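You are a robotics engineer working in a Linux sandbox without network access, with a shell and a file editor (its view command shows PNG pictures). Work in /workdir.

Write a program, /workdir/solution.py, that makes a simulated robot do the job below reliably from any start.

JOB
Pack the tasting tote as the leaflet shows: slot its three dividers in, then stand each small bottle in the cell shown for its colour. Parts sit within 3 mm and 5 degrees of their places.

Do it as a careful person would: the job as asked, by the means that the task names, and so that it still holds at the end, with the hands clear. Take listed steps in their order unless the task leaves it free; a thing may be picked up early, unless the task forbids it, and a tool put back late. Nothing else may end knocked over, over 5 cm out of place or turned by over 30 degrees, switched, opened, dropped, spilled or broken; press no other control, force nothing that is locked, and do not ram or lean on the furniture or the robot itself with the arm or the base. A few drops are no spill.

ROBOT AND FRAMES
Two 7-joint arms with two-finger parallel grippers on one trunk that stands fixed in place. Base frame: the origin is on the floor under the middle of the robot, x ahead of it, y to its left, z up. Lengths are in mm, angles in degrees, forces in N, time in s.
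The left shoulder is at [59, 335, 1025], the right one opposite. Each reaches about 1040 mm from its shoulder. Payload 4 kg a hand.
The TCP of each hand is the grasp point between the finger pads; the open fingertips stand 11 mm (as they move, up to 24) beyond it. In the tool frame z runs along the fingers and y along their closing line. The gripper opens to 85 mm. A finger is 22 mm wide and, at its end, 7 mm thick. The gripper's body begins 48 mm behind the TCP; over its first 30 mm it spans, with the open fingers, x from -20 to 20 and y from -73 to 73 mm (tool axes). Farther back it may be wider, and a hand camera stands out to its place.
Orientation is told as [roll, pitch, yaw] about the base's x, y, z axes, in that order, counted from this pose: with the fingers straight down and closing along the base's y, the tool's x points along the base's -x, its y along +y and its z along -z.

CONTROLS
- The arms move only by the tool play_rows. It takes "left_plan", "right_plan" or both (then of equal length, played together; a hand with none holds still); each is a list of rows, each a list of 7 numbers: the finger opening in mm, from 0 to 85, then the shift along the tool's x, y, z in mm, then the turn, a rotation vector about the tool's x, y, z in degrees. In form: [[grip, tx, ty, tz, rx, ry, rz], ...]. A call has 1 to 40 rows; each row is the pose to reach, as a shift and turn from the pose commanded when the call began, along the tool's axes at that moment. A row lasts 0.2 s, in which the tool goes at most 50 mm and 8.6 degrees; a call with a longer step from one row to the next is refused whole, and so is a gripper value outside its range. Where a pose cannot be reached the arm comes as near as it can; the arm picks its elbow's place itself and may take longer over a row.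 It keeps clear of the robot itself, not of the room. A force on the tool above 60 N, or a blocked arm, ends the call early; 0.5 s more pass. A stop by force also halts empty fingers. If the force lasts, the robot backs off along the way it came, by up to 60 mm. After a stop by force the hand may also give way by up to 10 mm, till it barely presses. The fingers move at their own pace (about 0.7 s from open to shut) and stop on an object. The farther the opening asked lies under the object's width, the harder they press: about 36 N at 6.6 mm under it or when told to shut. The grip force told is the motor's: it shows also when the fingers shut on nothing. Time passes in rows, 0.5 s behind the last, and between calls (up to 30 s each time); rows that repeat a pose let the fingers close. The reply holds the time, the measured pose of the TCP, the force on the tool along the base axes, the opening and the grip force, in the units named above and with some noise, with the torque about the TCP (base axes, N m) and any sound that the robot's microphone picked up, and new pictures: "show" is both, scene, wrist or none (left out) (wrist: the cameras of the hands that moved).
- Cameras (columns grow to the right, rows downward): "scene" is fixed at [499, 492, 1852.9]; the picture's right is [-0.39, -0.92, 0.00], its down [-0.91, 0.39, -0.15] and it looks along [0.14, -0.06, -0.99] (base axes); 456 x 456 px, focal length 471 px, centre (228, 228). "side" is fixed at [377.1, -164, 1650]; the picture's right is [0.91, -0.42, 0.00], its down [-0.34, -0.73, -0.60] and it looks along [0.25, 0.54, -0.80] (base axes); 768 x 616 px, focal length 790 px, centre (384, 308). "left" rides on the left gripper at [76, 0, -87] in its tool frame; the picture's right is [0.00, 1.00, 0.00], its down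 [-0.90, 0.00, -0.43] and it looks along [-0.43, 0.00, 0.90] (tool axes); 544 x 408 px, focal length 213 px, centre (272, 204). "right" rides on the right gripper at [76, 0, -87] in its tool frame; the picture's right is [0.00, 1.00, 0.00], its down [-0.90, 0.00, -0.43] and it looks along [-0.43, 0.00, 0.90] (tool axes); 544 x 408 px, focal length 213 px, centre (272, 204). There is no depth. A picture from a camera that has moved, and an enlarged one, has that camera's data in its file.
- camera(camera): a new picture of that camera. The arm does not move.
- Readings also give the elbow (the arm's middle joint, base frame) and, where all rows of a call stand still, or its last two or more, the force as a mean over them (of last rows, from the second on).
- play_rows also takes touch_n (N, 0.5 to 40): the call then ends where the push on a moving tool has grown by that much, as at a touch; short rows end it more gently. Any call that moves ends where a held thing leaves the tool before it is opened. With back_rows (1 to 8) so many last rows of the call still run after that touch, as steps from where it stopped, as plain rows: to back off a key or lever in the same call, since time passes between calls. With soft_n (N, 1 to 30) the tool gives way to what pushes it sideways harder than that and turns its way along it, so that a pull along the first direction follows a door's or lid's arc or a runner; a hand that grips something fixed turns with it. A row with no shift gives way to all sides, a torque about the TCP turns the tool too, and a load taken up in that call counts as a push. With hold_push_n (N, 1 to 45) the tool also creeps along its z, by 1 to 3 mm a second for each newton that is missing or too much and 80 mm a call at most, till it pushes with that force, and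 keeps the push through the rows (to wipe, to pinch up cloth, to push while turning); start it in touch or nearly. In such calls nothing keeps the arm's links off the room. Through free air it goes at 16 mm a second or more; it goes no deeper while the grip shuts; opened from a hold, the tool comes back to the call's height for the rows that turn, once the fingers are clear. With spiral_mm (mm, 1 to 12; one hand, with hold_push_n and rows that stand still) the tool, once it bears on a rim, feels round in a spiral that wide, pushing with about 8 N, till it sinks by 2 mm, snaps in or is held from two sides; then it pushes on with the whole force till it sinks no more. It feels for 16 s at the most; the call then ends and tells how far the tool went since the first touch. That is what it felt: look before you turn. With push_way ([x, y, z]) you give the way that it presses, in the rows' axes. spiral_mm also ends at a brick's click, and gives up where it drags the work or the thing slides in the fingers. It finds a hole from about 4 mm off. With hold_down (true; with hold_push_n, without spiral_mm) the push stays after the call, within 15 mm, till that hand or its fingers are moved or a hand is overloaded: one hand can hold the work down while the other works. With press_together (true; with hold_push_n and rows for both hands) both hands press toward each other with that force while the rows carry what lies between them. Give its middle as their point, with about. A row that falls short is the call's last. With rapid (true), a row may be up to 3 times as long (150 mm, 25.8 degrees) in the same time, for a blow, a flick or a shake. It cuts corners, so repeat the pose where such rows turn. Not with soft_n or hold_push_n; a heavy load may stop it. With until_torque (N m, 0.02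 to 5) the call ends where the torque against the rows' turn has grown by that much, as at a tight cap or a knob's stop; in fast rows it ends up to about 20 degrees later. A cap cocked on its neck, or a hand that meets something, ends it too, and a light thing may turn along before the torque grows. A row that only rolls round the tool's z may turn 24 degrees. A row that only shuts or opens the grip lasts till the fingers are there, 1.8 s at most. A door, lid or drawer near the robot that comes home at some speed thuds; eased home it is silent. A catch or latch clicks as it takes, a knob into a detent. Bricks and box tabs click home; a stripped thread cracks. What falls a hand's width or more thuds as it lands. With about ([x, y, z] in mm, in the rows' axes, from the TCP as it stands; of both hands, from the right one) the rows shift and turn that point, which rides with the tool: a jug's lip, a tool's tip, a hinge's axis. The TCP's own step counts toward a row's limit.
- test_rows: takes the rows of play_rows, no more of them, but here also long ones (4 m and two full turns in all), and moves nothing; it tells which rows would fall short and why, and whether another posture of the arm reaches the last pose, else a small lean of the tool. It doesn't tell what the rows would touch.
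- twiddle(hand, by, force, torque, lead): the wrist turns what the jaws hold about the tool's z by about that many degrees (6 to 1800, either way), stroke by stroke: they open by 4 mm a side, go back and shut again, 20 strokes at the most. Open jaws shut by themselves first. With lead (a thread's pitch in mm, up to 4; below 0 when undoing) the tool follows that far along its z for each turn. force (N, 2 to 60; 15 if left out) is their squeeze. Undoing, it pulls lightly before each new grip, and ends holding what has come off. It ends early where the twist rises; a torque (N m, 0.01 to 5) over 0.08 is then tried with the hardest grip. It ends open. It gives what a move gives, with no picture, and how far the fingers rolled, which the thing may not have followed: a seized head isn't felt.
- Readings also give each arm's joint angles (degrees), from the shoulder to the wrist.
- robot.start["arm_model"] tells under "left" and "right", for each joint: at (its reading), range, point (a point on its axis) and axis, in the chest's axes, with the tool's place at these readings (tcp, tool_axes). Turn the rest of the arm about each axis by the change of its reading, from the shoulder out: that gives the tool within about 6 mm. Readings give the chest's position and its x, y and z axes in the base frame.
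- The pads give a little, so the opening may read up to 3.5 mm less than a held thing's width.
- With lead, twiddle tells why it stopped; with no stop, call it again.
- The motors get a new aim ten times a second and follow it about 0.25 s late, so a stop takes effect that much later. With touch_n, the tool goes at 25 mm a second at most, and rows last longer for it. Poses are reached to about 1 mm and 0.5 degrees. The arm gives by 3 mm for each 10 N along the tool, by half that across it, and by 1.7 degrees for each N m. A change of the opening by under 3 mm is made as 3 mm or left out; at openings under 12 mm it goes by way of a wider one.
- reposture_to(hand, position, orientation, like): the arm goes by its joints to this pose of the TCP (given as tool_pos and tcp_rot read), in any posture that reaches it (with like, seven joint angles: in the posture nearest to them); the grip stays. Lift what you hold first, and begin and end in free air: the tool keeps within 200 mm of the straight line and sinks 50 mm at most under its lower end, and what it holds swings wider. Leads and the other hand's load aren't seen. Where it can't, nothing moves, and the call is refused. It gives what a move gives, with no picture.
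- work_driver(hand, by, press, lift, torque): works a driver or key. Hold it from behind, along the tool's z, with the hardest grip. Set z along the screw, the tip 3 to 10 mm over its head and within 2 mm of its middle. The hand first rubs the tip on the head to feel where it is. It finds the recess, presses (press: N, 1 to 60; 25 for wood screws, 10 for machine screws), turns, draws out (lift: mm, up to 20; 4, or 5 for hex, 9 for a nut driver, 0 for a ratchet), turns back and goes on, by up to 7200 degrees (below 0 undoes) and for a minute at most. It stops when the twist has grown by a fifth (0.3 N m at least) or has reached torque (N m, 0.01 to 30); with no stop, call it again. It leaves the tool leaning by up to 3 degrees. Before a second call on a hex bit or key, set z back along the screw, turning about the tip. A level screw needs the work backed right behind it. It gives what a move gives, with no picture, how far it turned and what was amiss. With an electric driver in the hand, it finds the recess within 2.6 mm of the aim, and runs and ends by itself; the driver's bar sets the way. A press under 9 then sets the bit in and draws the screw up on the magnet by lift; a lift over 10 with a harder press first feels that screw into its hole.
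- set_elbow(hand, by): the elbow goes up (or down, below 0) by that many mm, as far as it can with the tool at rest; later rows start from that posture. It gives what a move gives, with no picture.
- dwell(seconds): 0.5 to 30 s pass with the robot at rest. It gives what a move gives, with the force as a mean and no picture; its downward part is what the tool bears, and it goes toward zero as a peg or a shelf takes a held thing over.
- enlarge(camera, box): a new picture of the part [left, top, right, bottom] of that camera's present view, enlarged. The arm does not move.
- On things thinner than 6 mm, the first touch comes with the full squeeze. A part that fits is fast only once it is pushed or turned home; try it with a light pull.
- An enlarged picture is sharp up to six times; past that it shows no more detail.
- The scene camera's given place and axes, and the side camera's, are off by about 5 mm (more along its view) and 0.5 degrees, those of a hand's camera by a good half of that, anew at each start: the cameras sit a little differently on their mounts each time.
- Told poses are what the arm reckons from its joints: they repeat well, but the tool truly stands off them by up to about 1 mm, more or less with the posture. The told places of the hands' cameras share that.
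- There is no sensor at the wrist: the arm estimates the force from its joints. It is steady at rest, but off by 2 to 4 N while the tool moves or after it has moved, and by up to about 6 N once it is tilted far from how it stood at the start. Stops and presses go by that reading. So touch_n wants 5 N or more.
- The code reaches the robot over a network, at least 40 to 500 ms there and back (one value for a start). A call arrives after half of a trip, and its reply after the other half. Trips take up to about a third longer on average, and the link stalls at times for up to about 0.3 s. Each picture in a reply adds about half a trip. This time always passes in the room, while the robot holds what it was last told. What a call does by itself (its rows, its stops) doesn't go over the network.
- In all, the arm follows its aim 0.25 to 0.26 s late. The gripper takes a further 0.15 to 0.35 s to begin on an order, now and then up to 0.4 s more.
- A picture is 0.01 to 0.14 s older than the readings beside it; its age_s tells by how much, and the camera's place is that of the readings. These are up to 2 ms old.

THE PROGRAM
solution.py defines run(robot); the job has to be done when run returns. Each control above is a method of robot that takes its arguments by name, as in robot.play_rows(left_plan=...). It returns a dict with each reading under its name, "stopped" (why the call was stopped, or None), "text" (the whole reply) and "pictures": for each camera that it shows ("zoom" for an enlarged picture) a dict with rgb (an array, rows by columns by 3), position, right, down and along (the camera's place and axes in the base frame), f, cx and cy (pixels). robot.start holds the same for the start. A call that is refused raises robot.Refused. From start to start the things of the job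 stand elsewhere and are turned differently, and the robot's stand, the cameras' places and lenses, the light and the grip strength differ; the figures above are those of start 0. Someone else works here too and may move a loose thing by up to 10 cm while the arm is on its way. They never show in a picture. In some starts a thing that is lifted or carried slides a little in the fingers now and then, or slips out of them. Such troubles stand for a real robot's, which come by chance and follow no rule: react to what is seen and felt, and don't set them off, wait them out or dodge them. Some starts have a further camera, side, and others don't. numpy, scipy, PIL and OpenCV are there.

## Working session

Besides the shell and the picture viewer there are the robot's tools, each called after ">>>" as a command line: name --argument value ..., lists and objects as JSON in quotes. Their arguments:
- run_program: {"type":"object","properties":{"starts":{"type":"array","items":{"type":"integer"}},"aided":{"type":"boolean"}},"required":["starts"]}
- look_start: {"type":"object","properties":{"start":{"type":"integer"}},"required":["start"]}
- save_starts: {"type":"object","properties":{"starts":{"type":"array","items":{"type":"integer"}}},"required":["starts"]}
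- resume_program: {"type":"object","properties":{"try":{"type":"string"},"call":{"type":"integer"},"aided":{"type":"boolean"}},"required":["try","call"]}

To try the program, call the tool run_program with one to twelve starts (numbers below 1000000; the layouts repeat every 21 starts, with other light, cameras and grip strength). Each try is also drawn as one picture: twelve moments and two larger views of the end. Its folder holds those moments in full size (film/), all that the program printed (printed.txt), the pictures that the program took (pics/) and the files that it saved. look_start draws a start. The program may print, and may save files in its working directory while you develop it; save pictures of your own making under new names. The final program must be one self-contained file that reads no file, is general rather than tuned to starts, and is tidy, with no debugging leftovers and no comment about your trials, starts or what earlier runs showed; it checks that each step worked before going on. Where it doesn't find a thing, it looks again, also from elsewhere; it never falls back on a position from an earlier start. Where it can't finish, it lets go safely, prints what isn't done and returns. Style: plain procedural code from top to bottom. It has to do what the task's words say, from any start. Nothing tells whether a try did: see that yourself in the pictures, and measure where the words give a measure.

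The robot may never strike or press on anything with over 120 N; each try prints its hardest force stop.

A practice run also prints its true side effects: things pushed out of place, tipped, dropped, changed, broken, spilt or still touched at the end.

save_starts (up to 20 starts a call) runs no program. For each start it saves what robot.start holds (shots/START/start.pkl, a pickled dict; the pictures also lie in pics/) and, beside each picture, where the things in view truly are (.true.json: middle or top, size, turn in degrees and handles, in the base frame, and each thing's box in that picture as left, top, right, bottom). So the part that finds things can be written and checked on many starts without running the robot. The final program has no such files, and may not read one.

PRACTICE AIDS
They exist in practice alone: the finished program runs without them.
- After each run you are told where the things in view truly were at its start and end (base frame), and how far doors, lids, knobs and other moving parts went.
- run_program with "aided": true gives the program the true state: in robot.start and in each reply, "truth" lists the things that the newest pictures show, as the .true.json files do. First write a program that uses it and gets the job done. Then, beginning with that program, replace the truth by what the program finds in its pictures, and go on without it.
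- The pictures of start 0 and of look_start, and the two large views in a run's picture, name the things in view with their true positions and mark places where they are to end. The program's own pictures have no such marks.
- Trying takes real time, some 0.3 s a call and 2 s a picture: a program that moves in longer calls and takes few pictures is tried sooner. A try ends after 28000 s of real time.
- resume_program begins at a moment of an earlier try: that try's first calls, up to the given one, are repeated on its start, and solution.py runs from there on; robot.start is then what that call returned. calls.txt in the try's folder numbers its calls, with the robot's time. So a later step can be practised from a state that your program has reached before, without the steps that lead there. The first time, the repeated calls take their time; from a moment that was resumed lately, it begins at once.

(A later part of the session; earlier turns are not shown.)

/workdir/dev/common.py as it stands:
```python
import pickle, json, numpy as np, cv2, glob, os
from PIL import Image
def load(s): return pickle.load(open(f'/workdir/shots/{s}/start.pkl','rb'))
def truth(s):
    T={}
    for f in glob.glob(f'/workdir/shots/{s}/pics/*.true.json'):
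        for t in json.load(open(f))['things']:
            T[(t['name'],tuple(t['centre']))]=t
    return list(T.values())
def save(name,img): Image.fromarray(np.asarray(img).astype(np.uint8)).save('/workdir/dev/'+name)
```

View /workdir/dev/m_scene1.png

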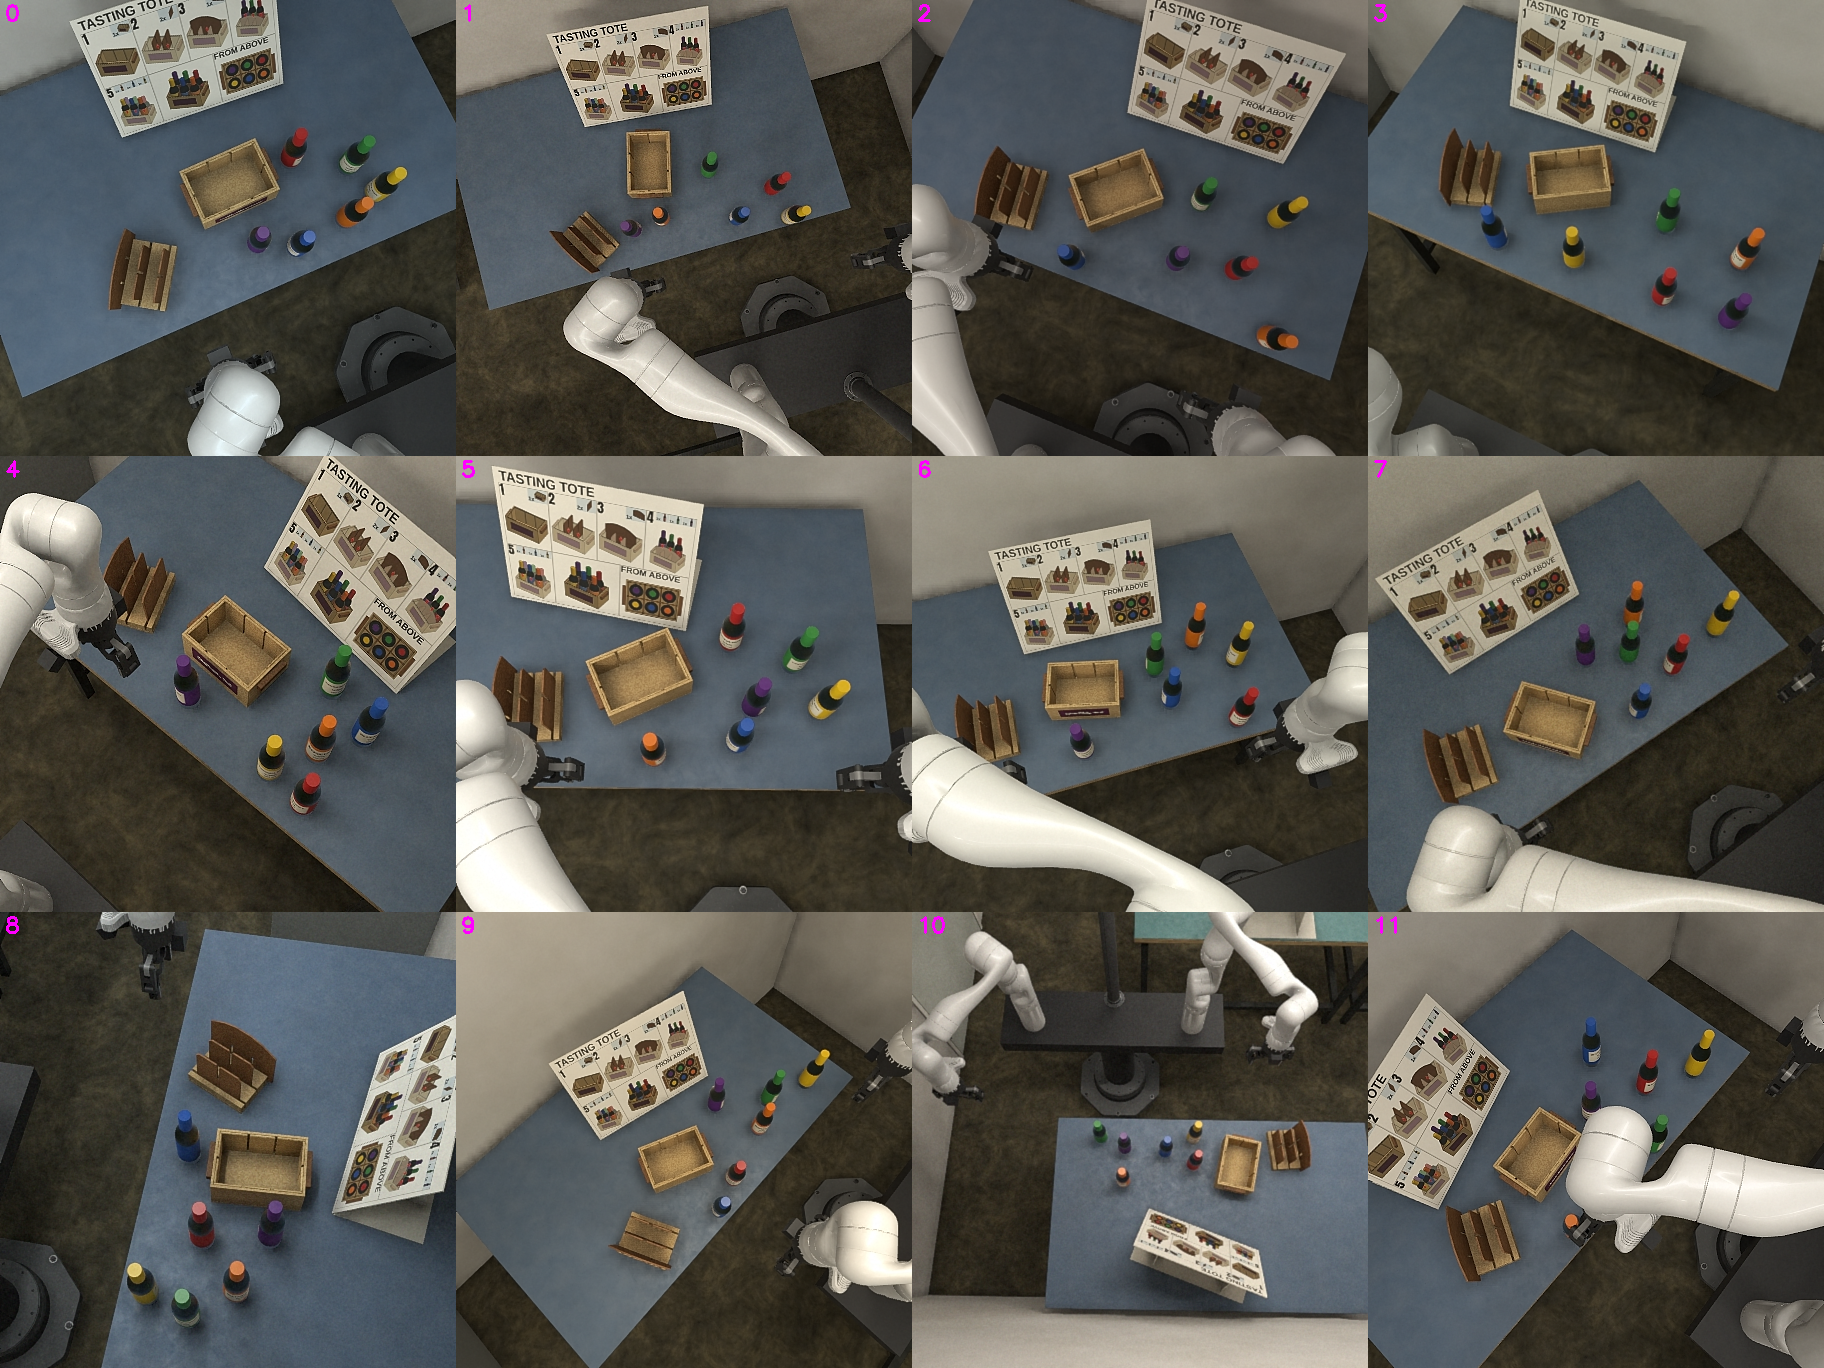

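View /workdir/dev/m_side1.png

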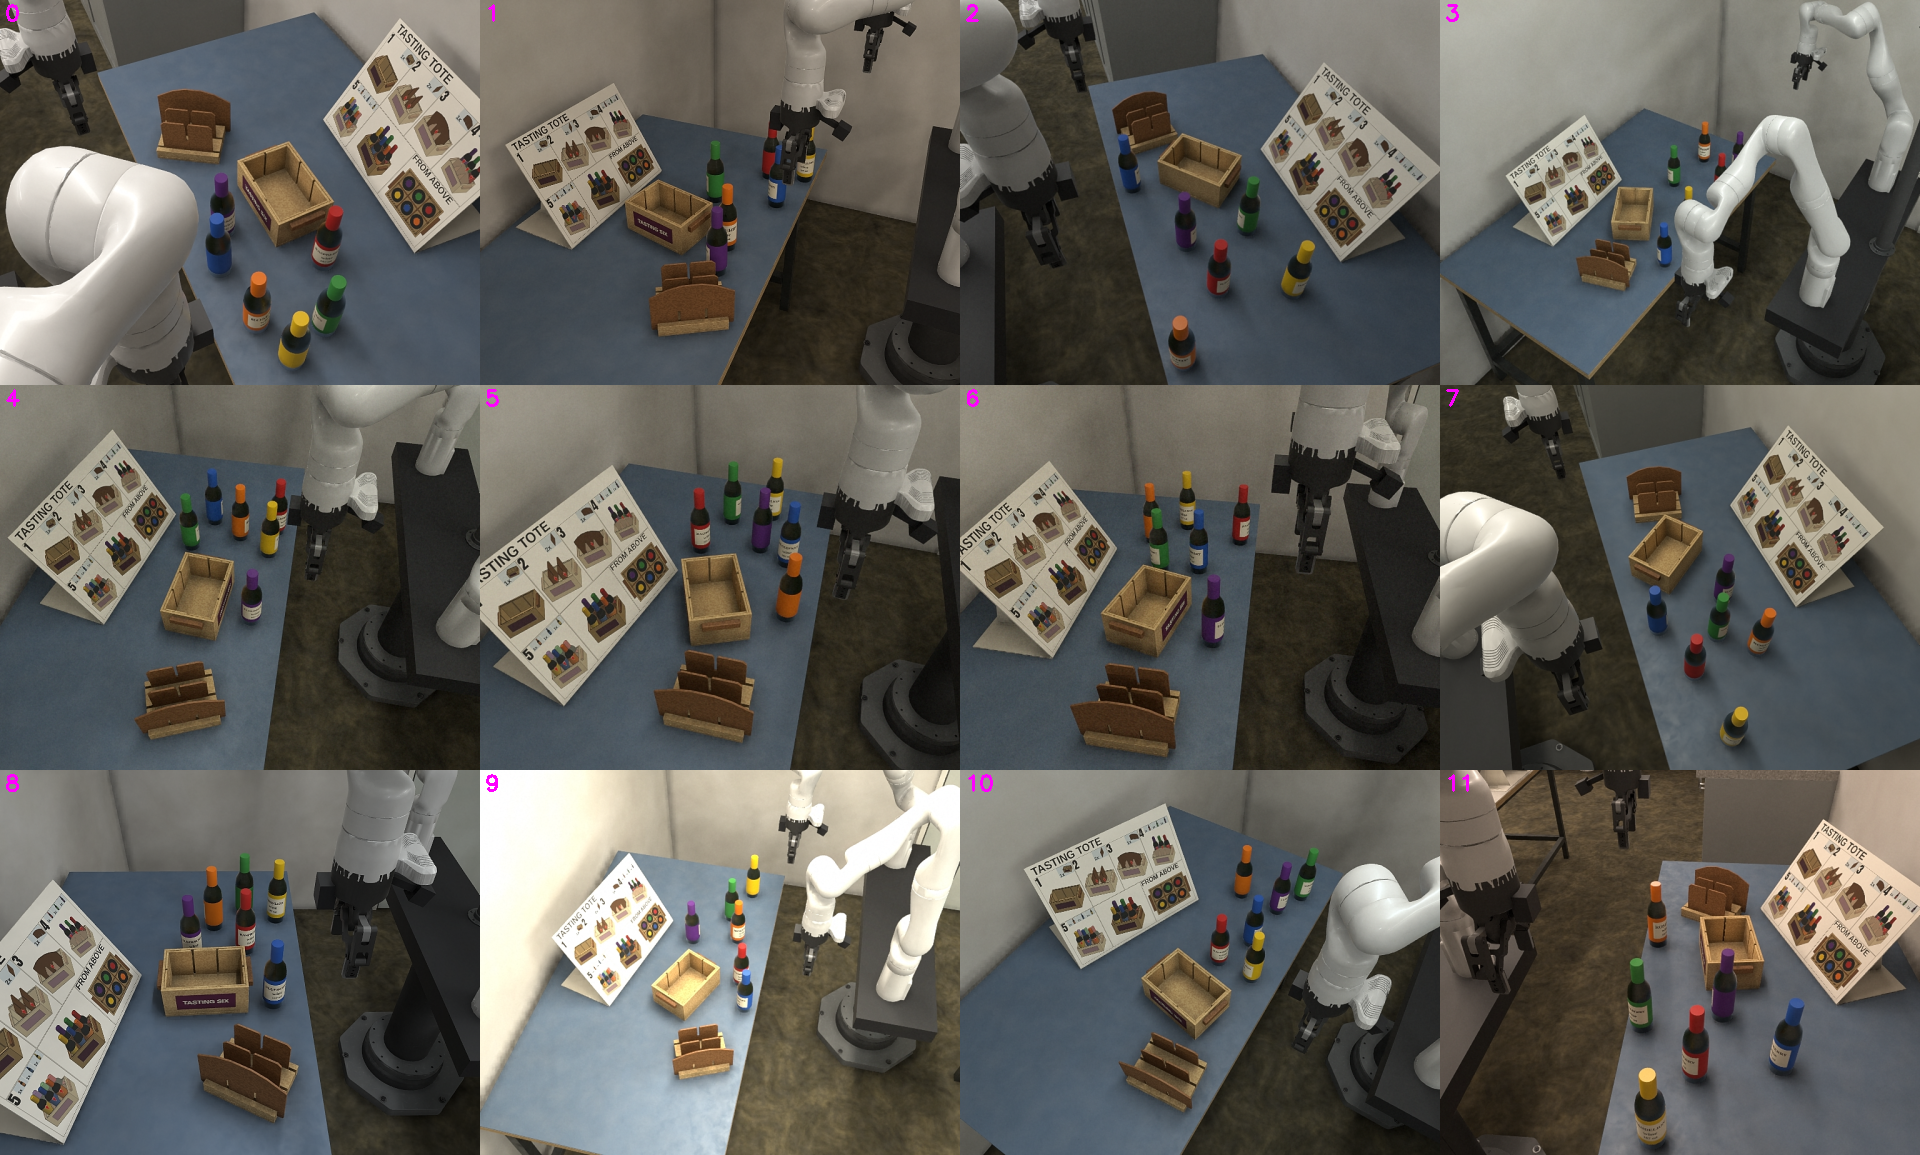

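```bash
cd /workdir; cat > solution.py <<'E'
import numpy as np
from PIL import Image
def run(robot):
    def z(cam,box,name):
        r=robot.enlarge(camera=cam,box=box)
        p=r['pictures']['zoom']
        print(name,{k:(v if k!='rgb' else v.shape) for k,v in p.items()})
        Image.fromarray(p['rgb']).save(name+'.png')
    z('scene',[70,0,290,145],'leaf')
    z('scene',[210,30,290,110],'above')
    z('side',[510,20,768,410],'leaf2')
    z('side',[240,130,380,270],'stand')
    z('side',[370,220,550,400],'tote')
    z('scene',[175,130,285,240],'tote2')
    print(robot.start.keys())
    print(robot.start.get('truth'))
    r=robot.camera(camera='left')
    print(r)
E
```

```text
(no output)
```

>>> run_program --starts '[0]' --aided true

```text
start 0: the program ran to its end; ended at 2 s after 7 calls; force stops 0; side effects: none; picture: runs/003_start0/film.png
truly, at the start (base frame, mm): tasting tote middle [737.0, 382.0, 784.0], turned -89.0 degrees; short divider middle [626.0, 641.0, 798.0], turned -33.0 degrees; short divider middle [602.0, 603.0, 798.0], turned -33.0 degrees; long divider middle [650.0, 679.0, 809.0], turned -33.0 degrees; small elderberry bottle middle [591.0, 373.0, 832.0], turned 7.0 degrees; small gooseberry bottle middle [679.0, 97.0, 832.0], turned -126.0 degrees; small raspberry bottle middle [747.0, 218.0, 832.0], turned -26.0 degrees; small dandelion bottle middle [593.0, 68.0, 832.0], turned 148.0 degrees; small blueberry bottle middle [548.0, 292.0, 832.0], turned 154.0 degrees; small rosehip bottle middle [564.0, 157.0, 832.0], turned 18.0 degrees; divider stand middle [625.0, 640.0, 754.0], turned -123.0 degrees
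truly, at the end (base frame, mm): tasting tote middle [737.0, 382.0, 784.0], turned -89.0 degrees; short divider middle [626.0, 641.0, 798.0], turned -33.0 degrees; short divider middle [602.0, 603.0, 798.0], turned -33.0 degrees; long divider middle [650.0, 679.0, 809.0], turned -33.0 degrees; small elderberry bottle middle [591.0, 373.0, 832.0], turned 7.0 degrees; small gooseberry bottle middle [679.0, 97.0, 832.0], turned -126.0 degrees; small raspberry bottle middle [747.0, 218.0, 832.0], turned -26.0 degrees; small dandelion bottle middle [593.0, 68.0, 832.0], turned 148.0 degrees; small blueberry bottle middle [548.0, 292.0, 832.0], turned 154.0 degrees; small rosehip bottle middle [564.0, 157.0, 832.0], turned 18.0 degrees; divider stand middle [625.0, 640.0, 754.0], turned -123.0 degrees
798.0], 'size': [119.0, 4.0, 100.0], 'yaw': -33.0, 'tilt': 2, 'foot_top_z': [748.0, 848.0]}, {'name': 'long divider', 'centre': [650.0, 679.0, 809.0], 'size': [176.0, 4.0, 122.0], 'yaw': -33.0, 'tilt': 2, 'foot_top_z': [748.0, 870.0]}, {'name': 'small elderberry bottle', 'centre': [591.0, 373.0, 832.0], 'size': [49.0, 49.0, 185.0], 'yaw': 7.0, 'tilt': 0, 'foot_top_z': [740.0, 925.0]}, {'name': 'small gooseberry bottle', 'centre': [679.0, 97.0, 832.0], 'size': [49.0, 49.0, 185.0], 'yaw': -126.0, 'tilt': 0, 'foot_top_z': [740.0, 925.0]}, {'name': 'small raspberry bottle', 'centre': [747.0, 218.0, 832.0], 'size': [49.0, 49.0, 185.0], 'yaw': -26.0, 'tilt': 0, 'foot_top_z': [740.0, 925.0]}, {'name': 'small dandelion bottle', 'centre': [593.0, 68.0, 832.0], 'size': [49.0, 49.0, 185.0], 'yaw': 148.0, 'tilt': 0, 'foot_top_z': [740.0, 925.0]}, {'name': 'small blueberry bottle', 'centre': [548.0, 292.0, 832.0], 'size': [49.0, 49.0, 185.0], 'yaw': 154.0, 'tilt': 0, 'foot_top_z': [740.0,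 925.0]}, {'name': 'small rosehip bottle', 'centre': [564.0, 157.0, 832.0], 'size': [49.0, 49.0, 185.0], 'yaw': 18.0, 'tilt': 0, 'foot_top_z': [740.0, 925.0]}, {'name': 'divider stand', 'centre': [625.0, 640.0, 754.0], 'size': [119.0, 150.0, 28.0], 'yaw': -123.0, 'tilt': 0, 'foot_top_z': [740.0, 768.0]}], 'pictures': {'left': {'position': array([ 309.9,  531.8, 1123.9]), 'right': array([ 0.0017,  1.    , -0.0018]), 'down': array([ 9.050e-01, -8.000e-04,  4.254e-01]), 'along': array([ 0.4254, -0.0023, -0.905 ]), 'f': 213.1, 'cx': 272.0, 'cy': 204.0, 'age_s': 0.077, 'rgb': array([[[65, 57, 45],
        [62, 57, 43],
        [58, 55, 41],
        ...,
        [62, 57, 44],
        [64, 59, 44],
        [65, 58, 48]],

       [[62, 55, 43],
        [64, 59, 46],
        [61, 57, 46],
        ...,
        [62, 56, 42],
        [64, 58, 44],
        [61, 58, 44]],

       [[64, 60, 47],
        [63, 58, 45],
        [61, 58, 46],
        ...,
        [64, 61, 46],
        [67, 62, 49],
        [67, 62, 48]],

       ...,

       [[45, 44, 41],
        [45, 46, 42],
        [47, 46, 42],
        ...,
        [51, 52, 48],
        [56, 57, 54],
        [57, 57, 56]],

       [[45, 44, 43],
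        [43, 44, 41],
        [46, 46, 43],
        ...,
        [54, 54, 52],
        [55, 55, 56],
        [57, 56, 58]],

       [[41, 38, 37],
        [47, 46, 44],
        [45, 45, 42],
        ...,
        [55, 54, 53],
        [57, 58, 57],
        [56, 56, 56]]], shape=(408, 544, 3), dtype=uint8)}}}
```

```bash
cd /workdir; ls -R runs/003_start0; head -c 2500 runs/003_start0/printed.txt; cat runs/003_start0/calls.txt
```

```text
runs/003_start0:
above.png
calls.txt
film
film.png
leaf.png
leaf2.png
pics
printed.txt
solution.py
stand.png
tote.png
tote2.png

runs/003_start0/film:
00_0s.png
01_0s.png
02_0s.png
03_0s.png
04_0s.png
05_0s.png
06_2s.png
07_2s.png
08_2s.png
09_2s.png
10_2s.png
11_2s.png

runs/003_start0/pics:
000_left.json
000_left.png
000_right.json
000_right.png
000_scene.json
000_scene.png
000_side.json
000_side.png
001_zoom.json
001_zoom.png
002_zoom.json
002_zoom.png
003_zoom.json
003_zoom.png
004_zoom.json
004_zoom.png
005_zoom.json
005_zoom.png
006_zoom.json
006_zoom.png
007_left.json
007_left.png
leaf {'position': array([ 499. ,  492. , 1852.9]), 'right': array([-0.3922, -0.9199,  0.    ]), 'down': array([-0.9094,  0.3877, -0.1505]), 'along': array([ 0.1384, -0.059 , -0.9886]), 'f': 975.8, 'cx': 327.5, 'cy': 472.6, 'age_s': 0.066, 'rgb': (456, 456, 3)}
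above {'position': array([ 499. ,  492. , 1852.9]), 'right': array([-0.3922, -0.9199,  0.    ]), 'down': array([-0.9094,  0.3877, -0.1505]), 'along': array([ 0.1384, -0.059 , -0.9886]), 'f': 2683.4, 'cx': 102.6, 'cy': 1128.6, 'age_s': 0.076, 'rgb': (456, 456, 3)}
leaf2 {'position': array([ 377.1, -164. , 1650. ]), 'right': array([ 0.9073, -0.4204,  0.    ]), 'down': array([-0.3371, -0.7276, -0.5975]), 'along': array([ 0.2512,  0.5421, -0.8019]), 'f': 1248.4, 'cx': 161.5, 'cy': 454.9, 'age_s': 0.066, 'rgb': (616, 768, 3)}
stand {'position': array([ 377.1, -164. , 1650. ]), 'right': array([ 0.9073, -0.4204,  0.    ]), 'down': array([-0.3371, -0.7276, -0.5975]), 'along': array([ 0.2512,  0.5421, -0.8019]), 'f': 3477.7, 'cx': 709.6, 'cy': 783.2, 'age_s': 0.083, 'rgb': (616, 768, 3)}
tote {'position': array([ 377.1, -164. , 1650. ]), 'right': array([ 0.9073, -0.4204,  0.    ]), 'down': array([-0.3371, -0.7276, -0.5975]), 'along': array([ 0.2512,  0.5421, -0.8019]), 'f': 2704.9, 'cx': 123.9, 'cy': 301.2, 'age_s': 0.063, 'rgb': (616, 768, 3)}
tote2 {'position': array([ 499. ,  492. , 1852.9]), 'right': array([-0.3922, -0.9199,  0.    ]), 'down': array([-0.9094,  0.3877, -0.1505]), 'along': array([ 0.1384, -0.059 , -0.9886]), 'f': 1951.5, 'cx': 219.7, 'cy': 406.3, 'age_s': 0.064, 'rgb': (456, 456, 3)}
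dict_keys(['stopped', 'text', 'time', 'left_tool_pos', 'left_tcp_rot', 'left_contact_force', 'left_moment', 'left_grip_width', 'left_grip_force', 'left_joint angles', 'left_elbow', 'right_tool_pos', 'right_tcp_rot', 'right_contact_force', 'right_moment', 'right_grip_width', 'right_grip_force', 'right_joint angles', 'right_elbow', 'chest position', 'chest axes', 'truth', 'pictures', 'arm_model'])
[{'name': 'tasting tote', 'centre': [737.0, 382.0, 784.0], 'size': [211.0, 131.0, 88.0], 'yaw': -89.0, 'tilt': 0, 'foot_top_z': [740.0, 828.0]}, {'name': 'short divider', 'centre': [626.0, 641.0, 798.0], 'size': [119.0, 4.0, 100.0], 'yaw': -33.0, 'tilt': 2, 'foot_top_z': [748.0, 848.0]}, {'name': 'short divider', 'centre': [602.0, 603.0, 798.0], 'size': [119.0, 4.0, 100.0], 'yaw': -33.0, 'tilt': 2, 'foot_top_z': [748.0, 848.0]}, {'name': 'long divider', 'centre': [650.0, 679.0, 809.0], 'size': [176.0, 4.0, 122.0], 'yaw'1 0.1 s enlarge
2 0.3 s enlarge
3 0.5 s enlarge
4 0.9 s enlarge
5 1.2 s enlarge
6 1.6 s enlarge
7 1.8 s camera
```

View /workdir/runs/003_start0/leaf2.png

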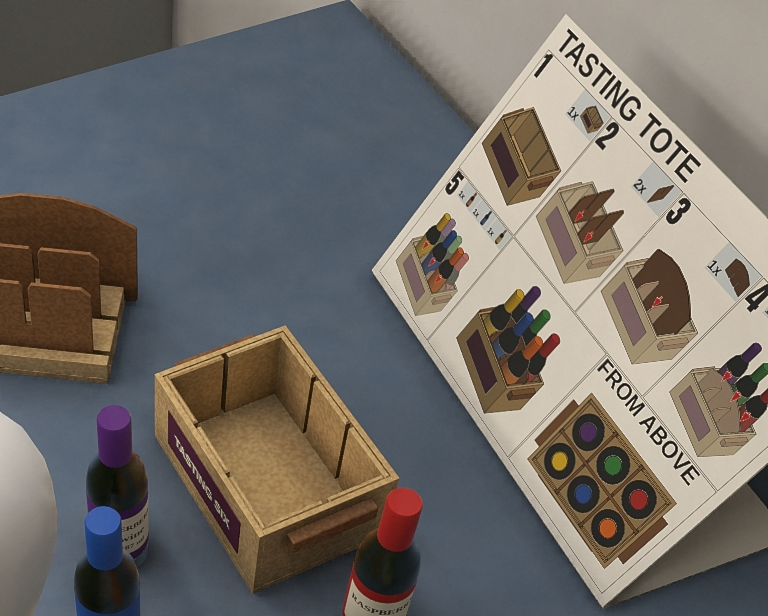

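View /workdir/runs/003_start0/above.png

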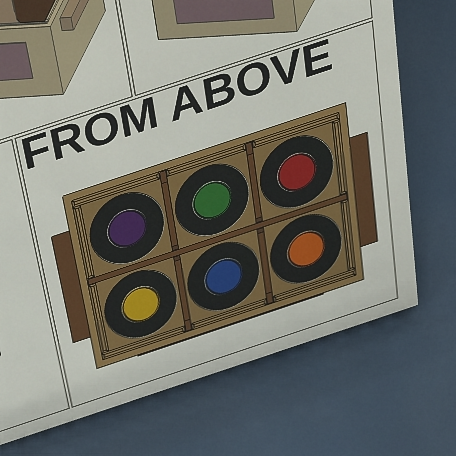

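View /workdir/runs/003_start0/stand.png

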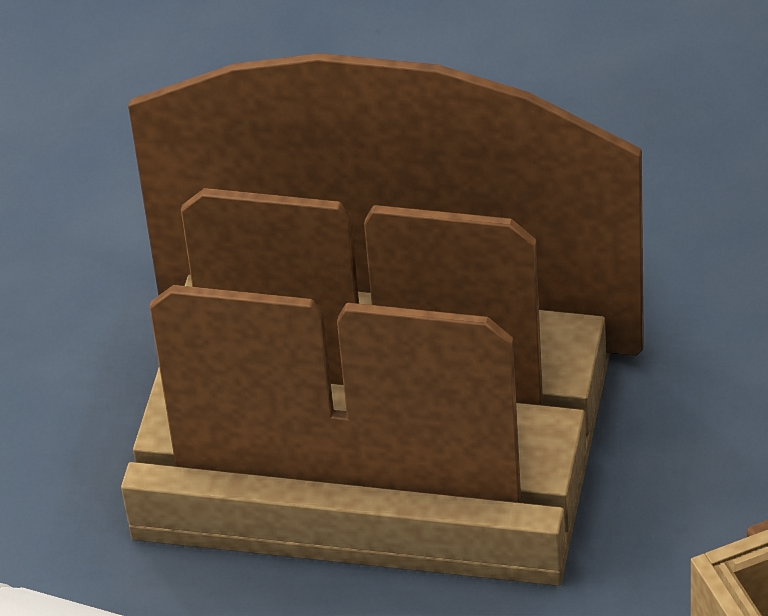

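View /workdir/runs/003_start0/tote.png

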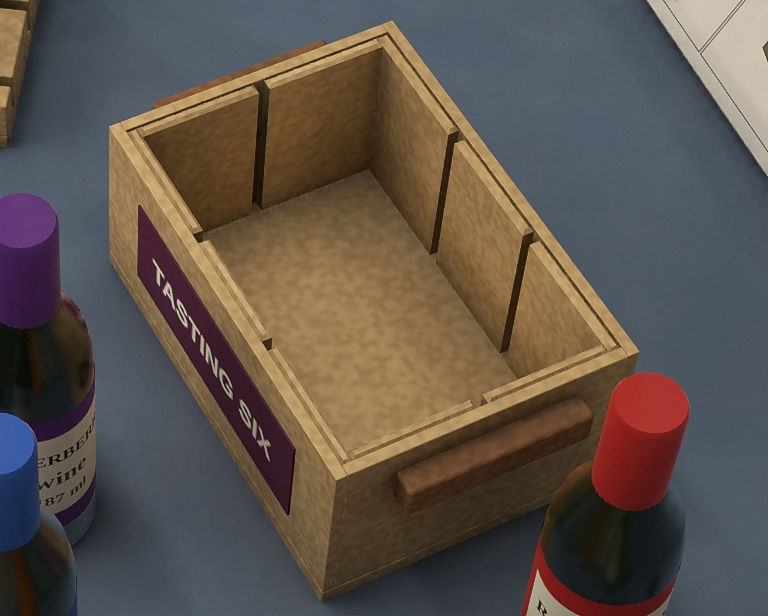

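View /workdir/runs/003_start0/tote2.png

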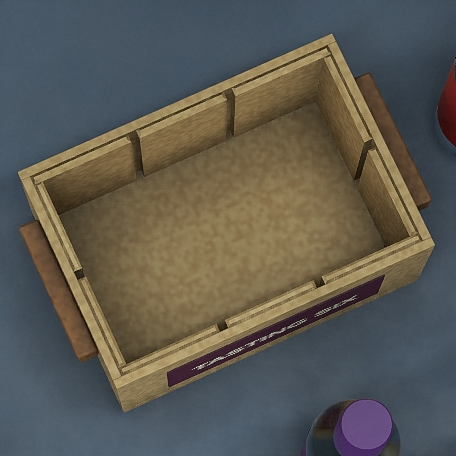

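View /workdir/runs/003_start0/film.png

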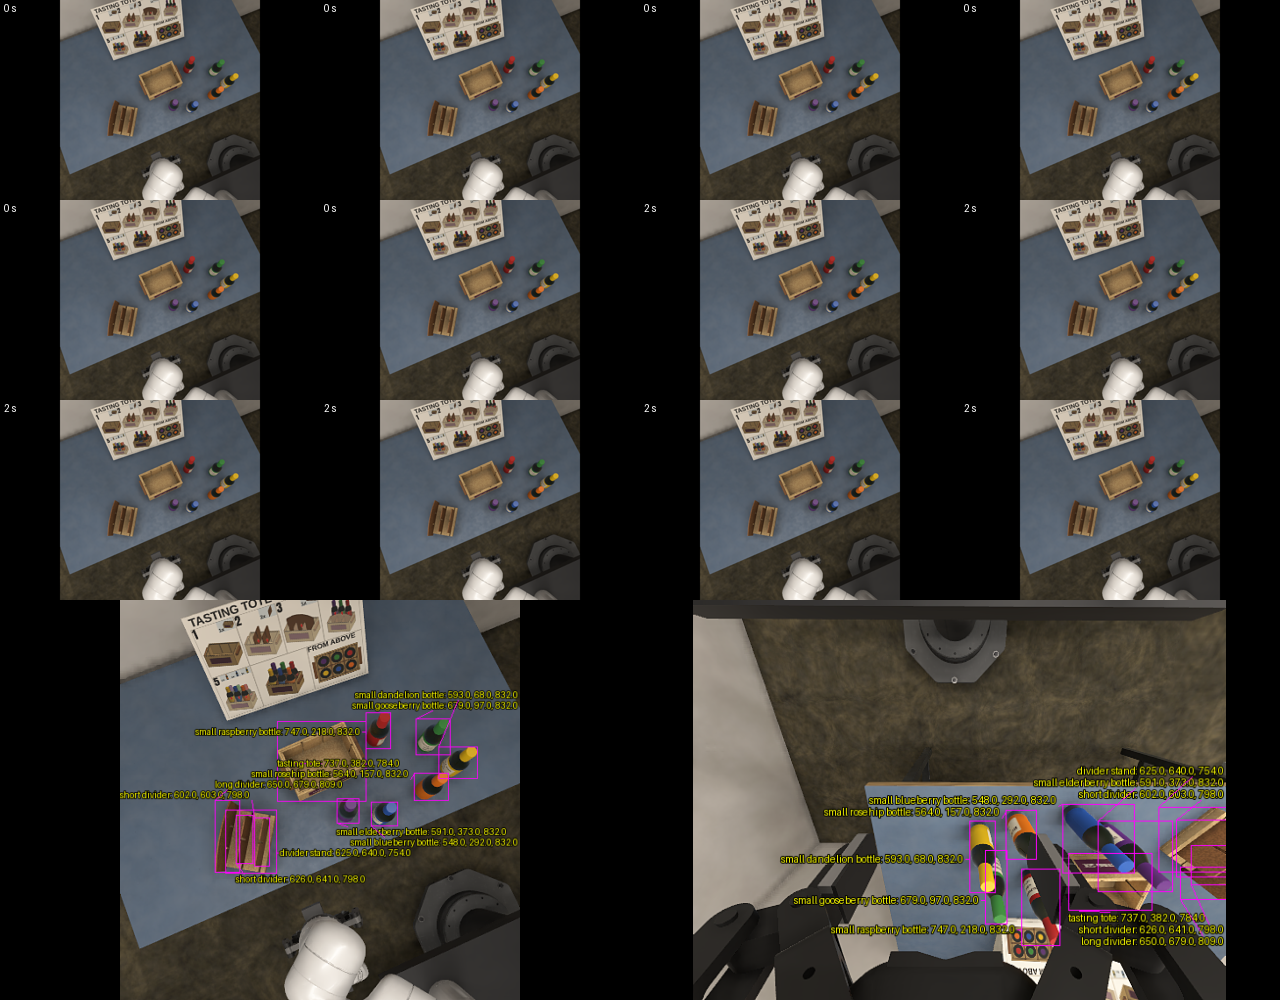

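```bash
cd /workdir/dev; cat > leafmont.py <<'E'
from common import *
ims=[]
for s in range(40):
    d=load(s)
    best=None
    for cam in ['scene','side']:
        p=d['pictures'][cam]; im=p['rgb']
        # leaflet: bright low-sat region with dark texture near x>800
        P=np.array([[x,y,z] for x in (850,1150) for y in (0,750) for z in (740,950)],float)
        q=P-p['position']; uv=np.stack([q@p['right'],q@p['down']],1)/(q@p['along'])[:,None]*p['f']+[p['cx'],p['cy']]
        # rectify onto the plane through (930,350,740) tilted
        o=np.array([830,800,740.]); ex=np.array([0,-1,0.]); ey=np.array([0.55,0,0.83])
        W,H=900,400
        g=o+np.arange(W)[None,:,None]*ex+(H-np.arange(H))[:,None,None]*ey-ey*100
        q=g-p['position']; uv=np.stack([q@p['right'],q@p['down']],-1)/(q@p['along'])[...,None]*p['f']+[p['cx'],p['cy']]
        w=cv2.remap(im,uv[...,0].astype('f4'),uv[...,1].astype('f4'),cv2.INTER_CUBIC)
        if cam=='scene': best=w
    best=cv2.resize(best,(630,280)); cv2.putText(best,str(s),(5,20),0,0.7,(255,0,255),2); ims.append(best)
save('leafs1.png',np.vstack([np.hstack(ims[i:i+3]) for i in range(0,21,3)]))
E
python3 leafmont.py
```

```text
(no output)
```

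View /workdir/dev/leafs1.png

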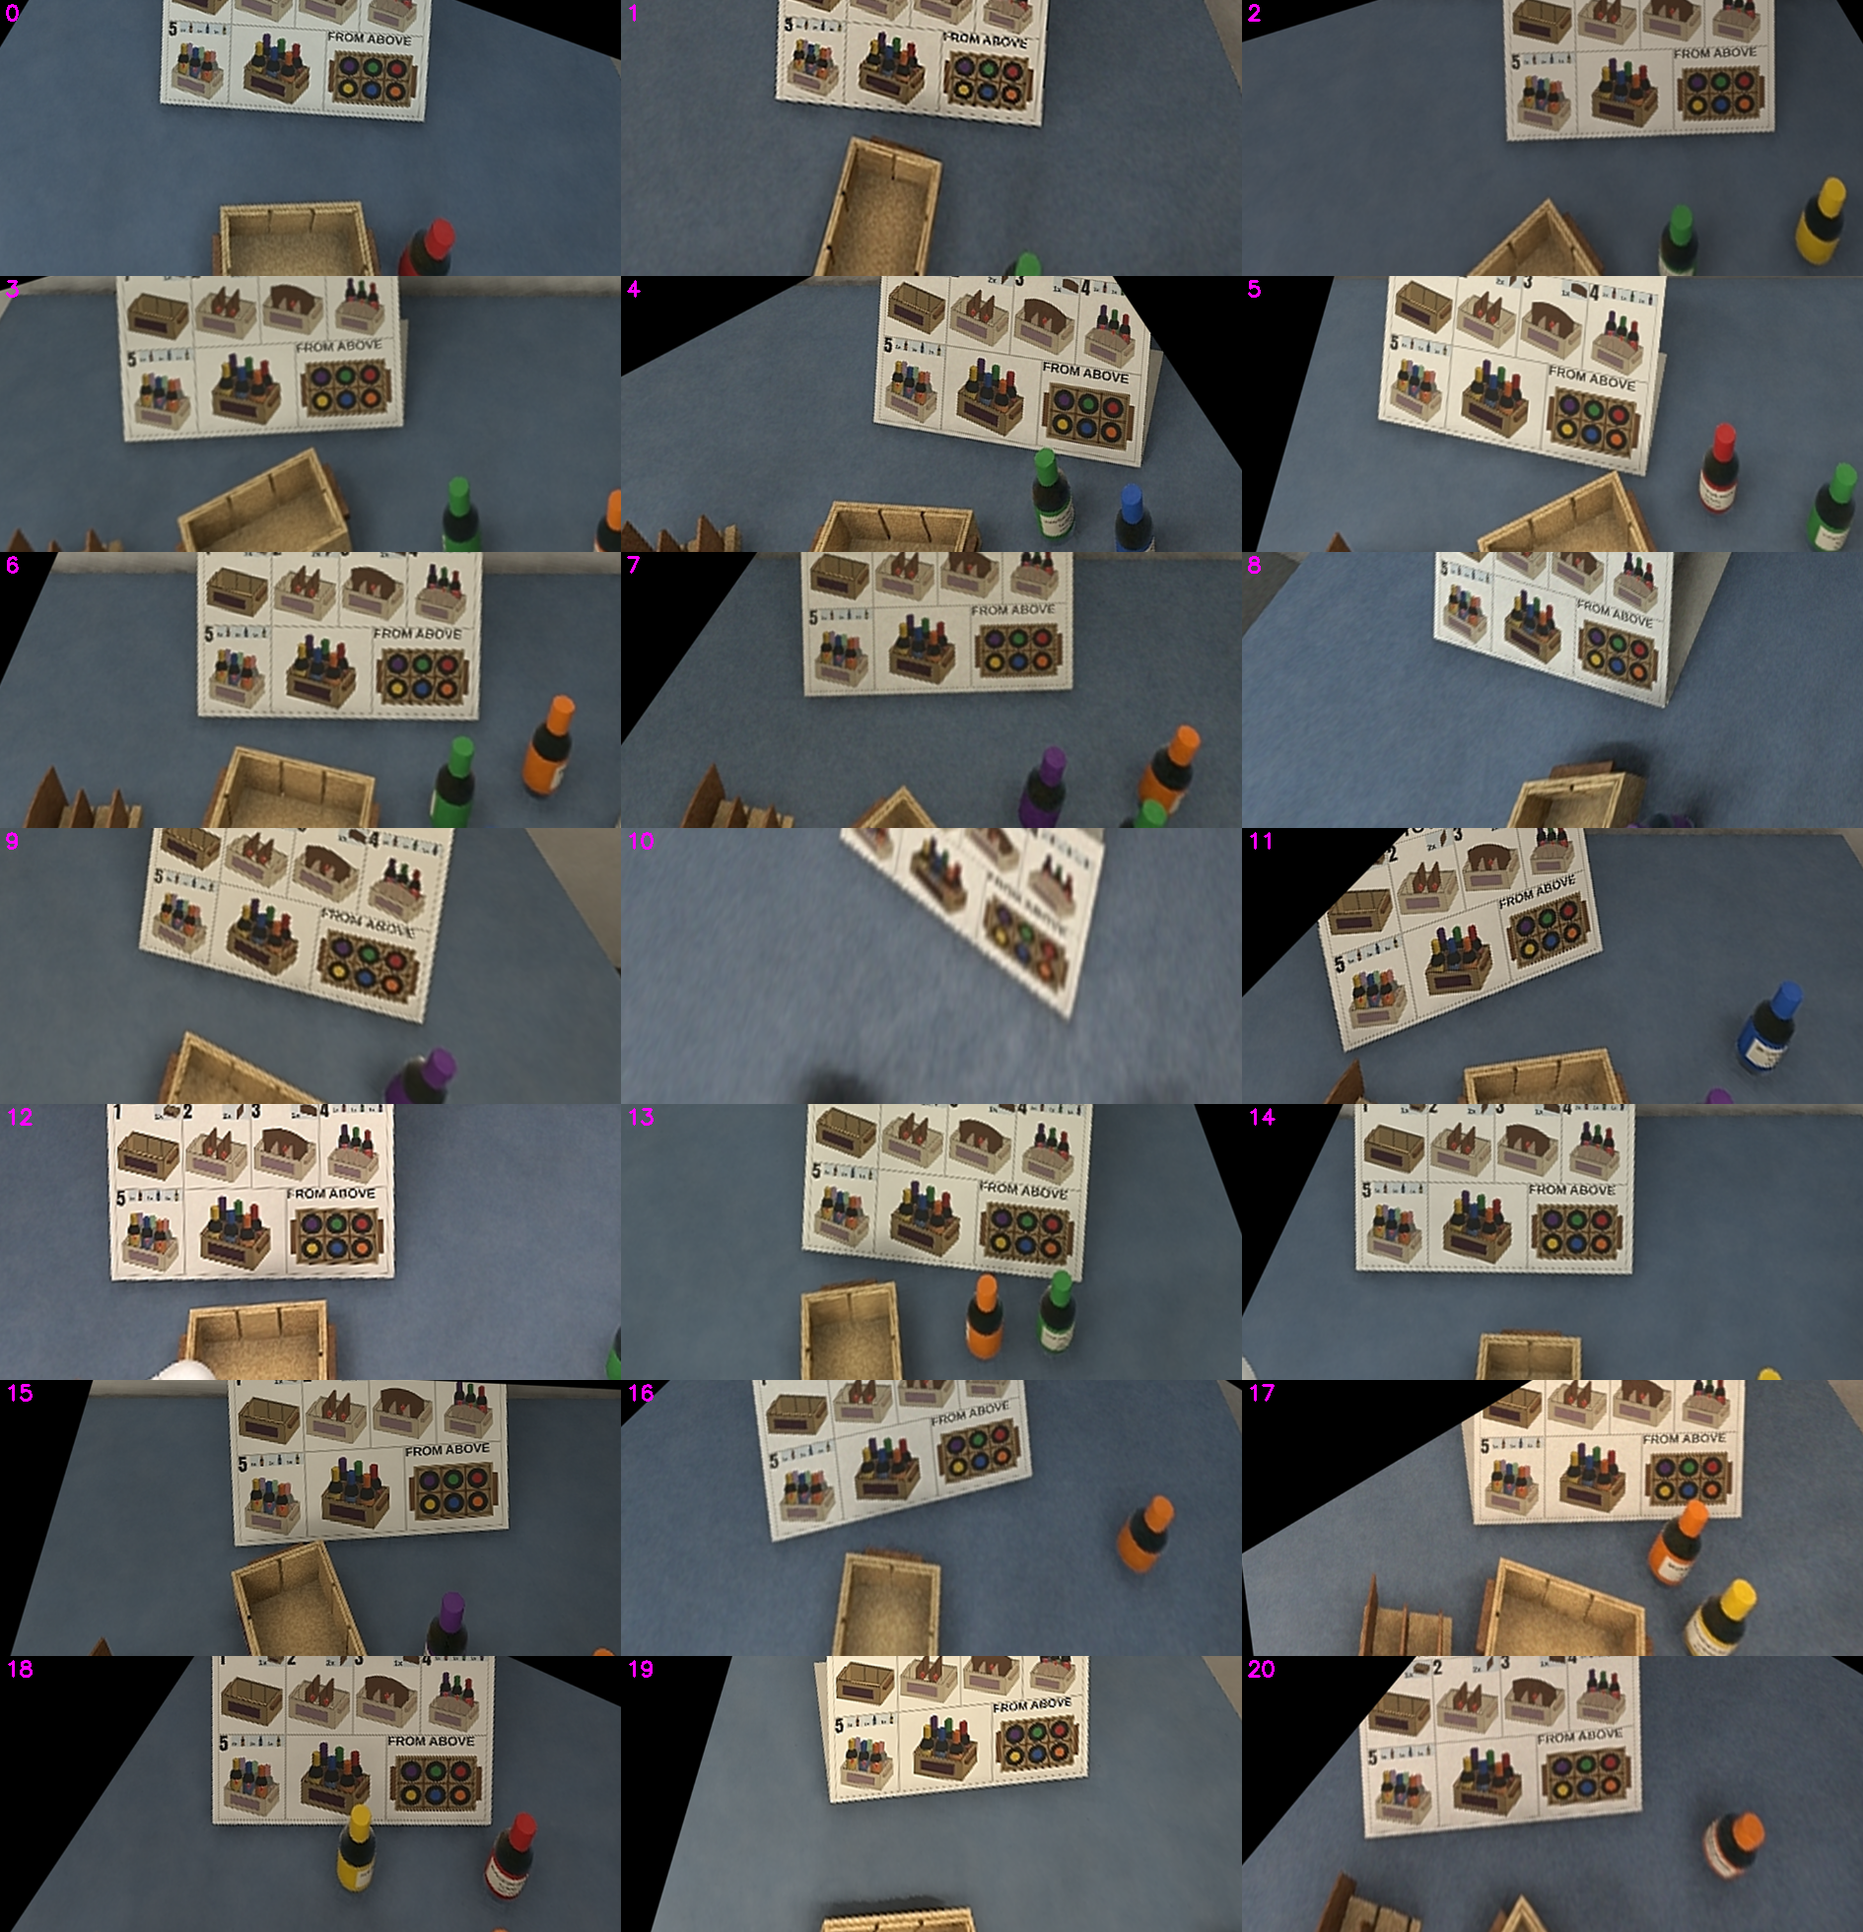

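```bash
cd /workdir/dev; cat > lib0.py <<'E'
import numpy as np, cv2, pickle
from scipy.spatial.transform import Rotation as Rot
R0=np.diag([-1.,1,-1])
def rot(axis,deg):
    return Rot.from_rotvec(np.asarray(axis,float)*np.radians(deg)).as_matrix()
def pose(r,h='left'):
    return np.array(r[h+'_tool_pos'],float), Rot.from_euler('xyz',r[h+'_tcp_rot'],degrees=True).as_matrix()@R0
def tool(az,tilt,roll=0):
    # fingers lean away along azimuth az; camera on the far side
    return rot([0,0,1],az)@rot([0,1,0],-tilt)@np.diag([1.,-1,-1])@rot([0,0,1],roll)
class S: pass
def go(robot,h,p,R,grip,step=45,astep=8,**kw):
    while True:
        p0,Ra=pose(S.r,h)
        d=Ra.T@(np.asarray(p,float)-p0); rv=Rot.from_matrix(Ra.T@R).as_rotvec(degrees=True)
        n=max(1,int(np.ceil(max(np.linalg.norm(d)/step,np.linalg.norm(rv)/astep))))
        rows=[[grip,*(d*i/n),*(rv*i/n)] for i in range(1,min(n,38)+1)]
        rows+=[rows[-1]]
        S.r=robot.play_rows(**{h+'_plan':[[float(v) for v in r] for r in rows]},**kw)
        p1,R1=pose(S.r,h)
        print('go',h,np.round(p,1),'err',np.round(p1-p,1),np.round(Rot.from_matrix(R1@R.T).as_rotvec(degrees=True),2),S.r['stopped'],S.r[h+'_joint angles'],'F',S.r[h+'_contact_force'],'w',S.r[h+'_grip_width'],S.r['time'])
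        if n<=38 or S.r['stopped']: return S.r
def proj(pic,P):
    q=np.asarray(P,float)-pic['position']
    z=q@pic['along']
    return np.stack([q@pic['right']/z*pic['f']+pic['cx'],q@pic['down']/z*pic['f']+pic['cy']],-1)
LOG=[]
def snap(robot,cam,name,P=None,size=None):
    if P is None:
        r=robot.camera(camera=cam); pic=r['pictures'][cam]
    else:
        if cam in('left','right'):
            p,R=pose(S.r,cam)
            base=dict(position=p+R@[76,0,-87],right=R@[0,1,0],down=R@[-.904,0,-.428],along=R@[-.428,0,.904],f=213.1,cx=272,cy=204); W,H=544,408
        else:
            base=robot.start['pictures'][cam]; H,W=base['rgb'].shape[:2]
        u,v=proj(base,P); w=size*base['f']/((np.array(P)-base['position'])@base['along']); w=min(w,W); hh=w*H/W
        u=np.clip(u,w/2,W-w/2); v=np.clip(v,hh/2,H-hh/2)
        r=robot.enlarge(camera=cam,box=[float(u-w/2),float(v-hh/2),float(u+w/2),float(v+hh/2)]); pic=r['pictures']['zoom']
    S.r=r
    cv2.imwrite(name+'.png',pic['rgb'][...,::-1])
    LOG.append(dict(name=name,cam=cam,pic=pic,r={k:v for k,v in r.items() if k!='pictures'}))
    pickle.dump(LOG,open('log.pkl','wb'))
    return pic
def th(r,name): return [t for t in r['truth'] if name in t['name']]
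E
cat > e1.py <<'E'
def run(robot):
    S.r=robot.start
    T=th(S.r,'tote')[0]; ST=th(S.r,'stand')[0]
    go(robot,'right',[380,-450,1100],R0,85)
    p,R=pose(S.r)
    go(robot,'left',[450,450,1080],rot([0,0,1],-90)@R0,85)
    go(robot,'left',[560,400,1100],tool(0,25),85)
    snap(robot,'left','a0')
    snap(robot,'side','grip0',[540,400,1150],350)
    c=np.array(T['centre']); c[2]=828
    go(robot,'left',c+[-20,0,150],tool(0,25),85)
    snap(robot,'left','a1'); snap(robot,'left','a1z',c,280)
    go(robot,'left',c+[-30,0,60],tool(0,15),85)
    snap(robot,'left','a2'); 
    snap(robot,'left','a2g',c+[57,29,0],50); snap(robot,'left','a2h',c+[0,90,0],50); snap(robot,'left','a2i',c+[57,90,0],50)
    go(robot,'left',c+[-30,0,150],tool(0,25),85)
    go(robot,'left',c+[-60,0,150],tool(0,15,80),85)
    snap(robot,'left','a3'); snap(robot,'left','a3z',c,280)
    go(robot,'left',c+[-60,0,150],tool(0,15,-80),85)
    snap(robot,'left','a4'); snap(robot,'left','a4z',c,280)
    s=np.array(ST['centre'])
    go(robot,'left',s+[0,0,250],tool(20,10),85)
    go(robot,'left',s+[0,0,160],tool(-33,10),20)
    snap(robot,'left','a5'); snap(robot,'left','a5z',s+[0,0,70],240)
    snap(robot,'side','grip1',s+[0,0,200],350)
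    go(robot,'left',s+[0,0,160],tool(-33,10),0)
    snap(robot,'side','grip2',s+[0,0,200],350)
    snap(robot,'left','a6')
    print(S.r['text'])
E
cat lib0.py e1.py > ../solution.py
```

```text
(no output)
```

>>> run_program --starts '[0]' --aided true

```text
start 0: the program crashed; ended at 12 s after 5 calls; force stops 0; side effects: none; picture: runs/004_start0/film.png
truly, at the start (base frame, mm): tasting tote middle [737.0, 382.0, 784.0], turned -89.0 degrees; short divider middle [626.0, 641.0, 798.0], turned -33.0 degrees; short divider middle [602.0, 603.0, 798.0], turned -33.0 degrees; long divider middle [650.0, 679.0, 809.0], turned -33.0 degrees; small elderberry bottle middle [591.0, 373.0, 832.0], turned 7.0 degrees; small gooseberry bottle middle [679.0, 97.0, 832.0], turned -126.0 degrees; small raspberry bottle middle [747.0, 218.0, 832.0], turned -26.0 degrees; small dandelion bottle middle [593.0, 68.0, 832.0], turned 148.0 degrees; small blueberry bottle middle [548.0, 292.0, 832.0], turned 154.0 degrees; small rosehip bottle middle [564.0, 157.0, 832.0], turned 18.0 degrees; divider stand middle [625.0, 640.0, 754.0], turned -123.0 degrees
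truly, at the end (base frame, mm): tasting tote middle [737.0, 382.0, 784.0], turned -89.0 degrees; short divider middle [626.0, 641.0, 798.0], turned -33.0 degrees; short divider middle [602.0, 603.0, 798.0], turned -33.0 degrees; long divider middle [650.0, 679.0, 809.0], turned -33.0 degrees; small elderberry bottle middle [591.0, 373.0, 832.0], turned 7.0 degrees; small gooseberry bottle middle [679.0, 97.0, 832.0], turned -126.0 degrees; small raspberry bottle middle [747.0, 218.0, 832.0], turned -26.0 degrees; small dandelion bottle middle [593.0, 68.0, 832.0], turned 148.0 degrees; small blueberry bottle middle [548.0, 292.0, 832.0], turned 154.0 degrees; small rosehip bottle middle [564.0, 157.0, 832.0], turned 18.0 degrees; divider stand middle [625.0, 640.0, 754.0], turned -123.0 degrees
go right [ 380 -450 1100] err [-0.1 -0.5 -0.2] [0.1 0.  0. ] None [-76.8, 41.0, -107.7, 90.9, 39.4, 100.7, 152.7] F [-1.2, 0.0, 0.1] w 85.2 5.5
go left [ 450  450 1080] err [-0.2  0.1  0.4] [ 0.   0.  -0.2] None [-8.8, 13.1, 11.1, 85.2, -2.5, 81.9, -69.9] F [-1.0, 0.8, 0.7] w 85.2 8.7
go left [ 560  400 1100] err [ 0.4  0.8 -0.3] [-0.09 -0.    0.26] None [-13.3, 9.4, -2.7, 91.6, -5.1, 54.6, 12.6] F [-0.9, 2.1, -0.3] w 85.2 11.8
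Traceback (most recent call last):
  File "solution.py", line 56, in run
    go(robot,'left',c+[-20,0,150],tool(0,25),85)
    ~~^^^^^^^^^^^^^^^^^^^^^^^^^^^^^^^^^^^^^^^^^^
  File "solution.py", line 14, in go
    p0,Ra=pose(S.r,h)
          ~~~~^^^^^^^
  File "solution.py", line 7, in pose
    return np.array(r[h+'_tool_pos'],float), Rot.from_euler('xyz',r[h+'_tcp_rot'],degrees=True).as_matrix()@R0
                    ~^^^^^^^^^^^^^^^
KeyError: 'left_tool_pos'
```

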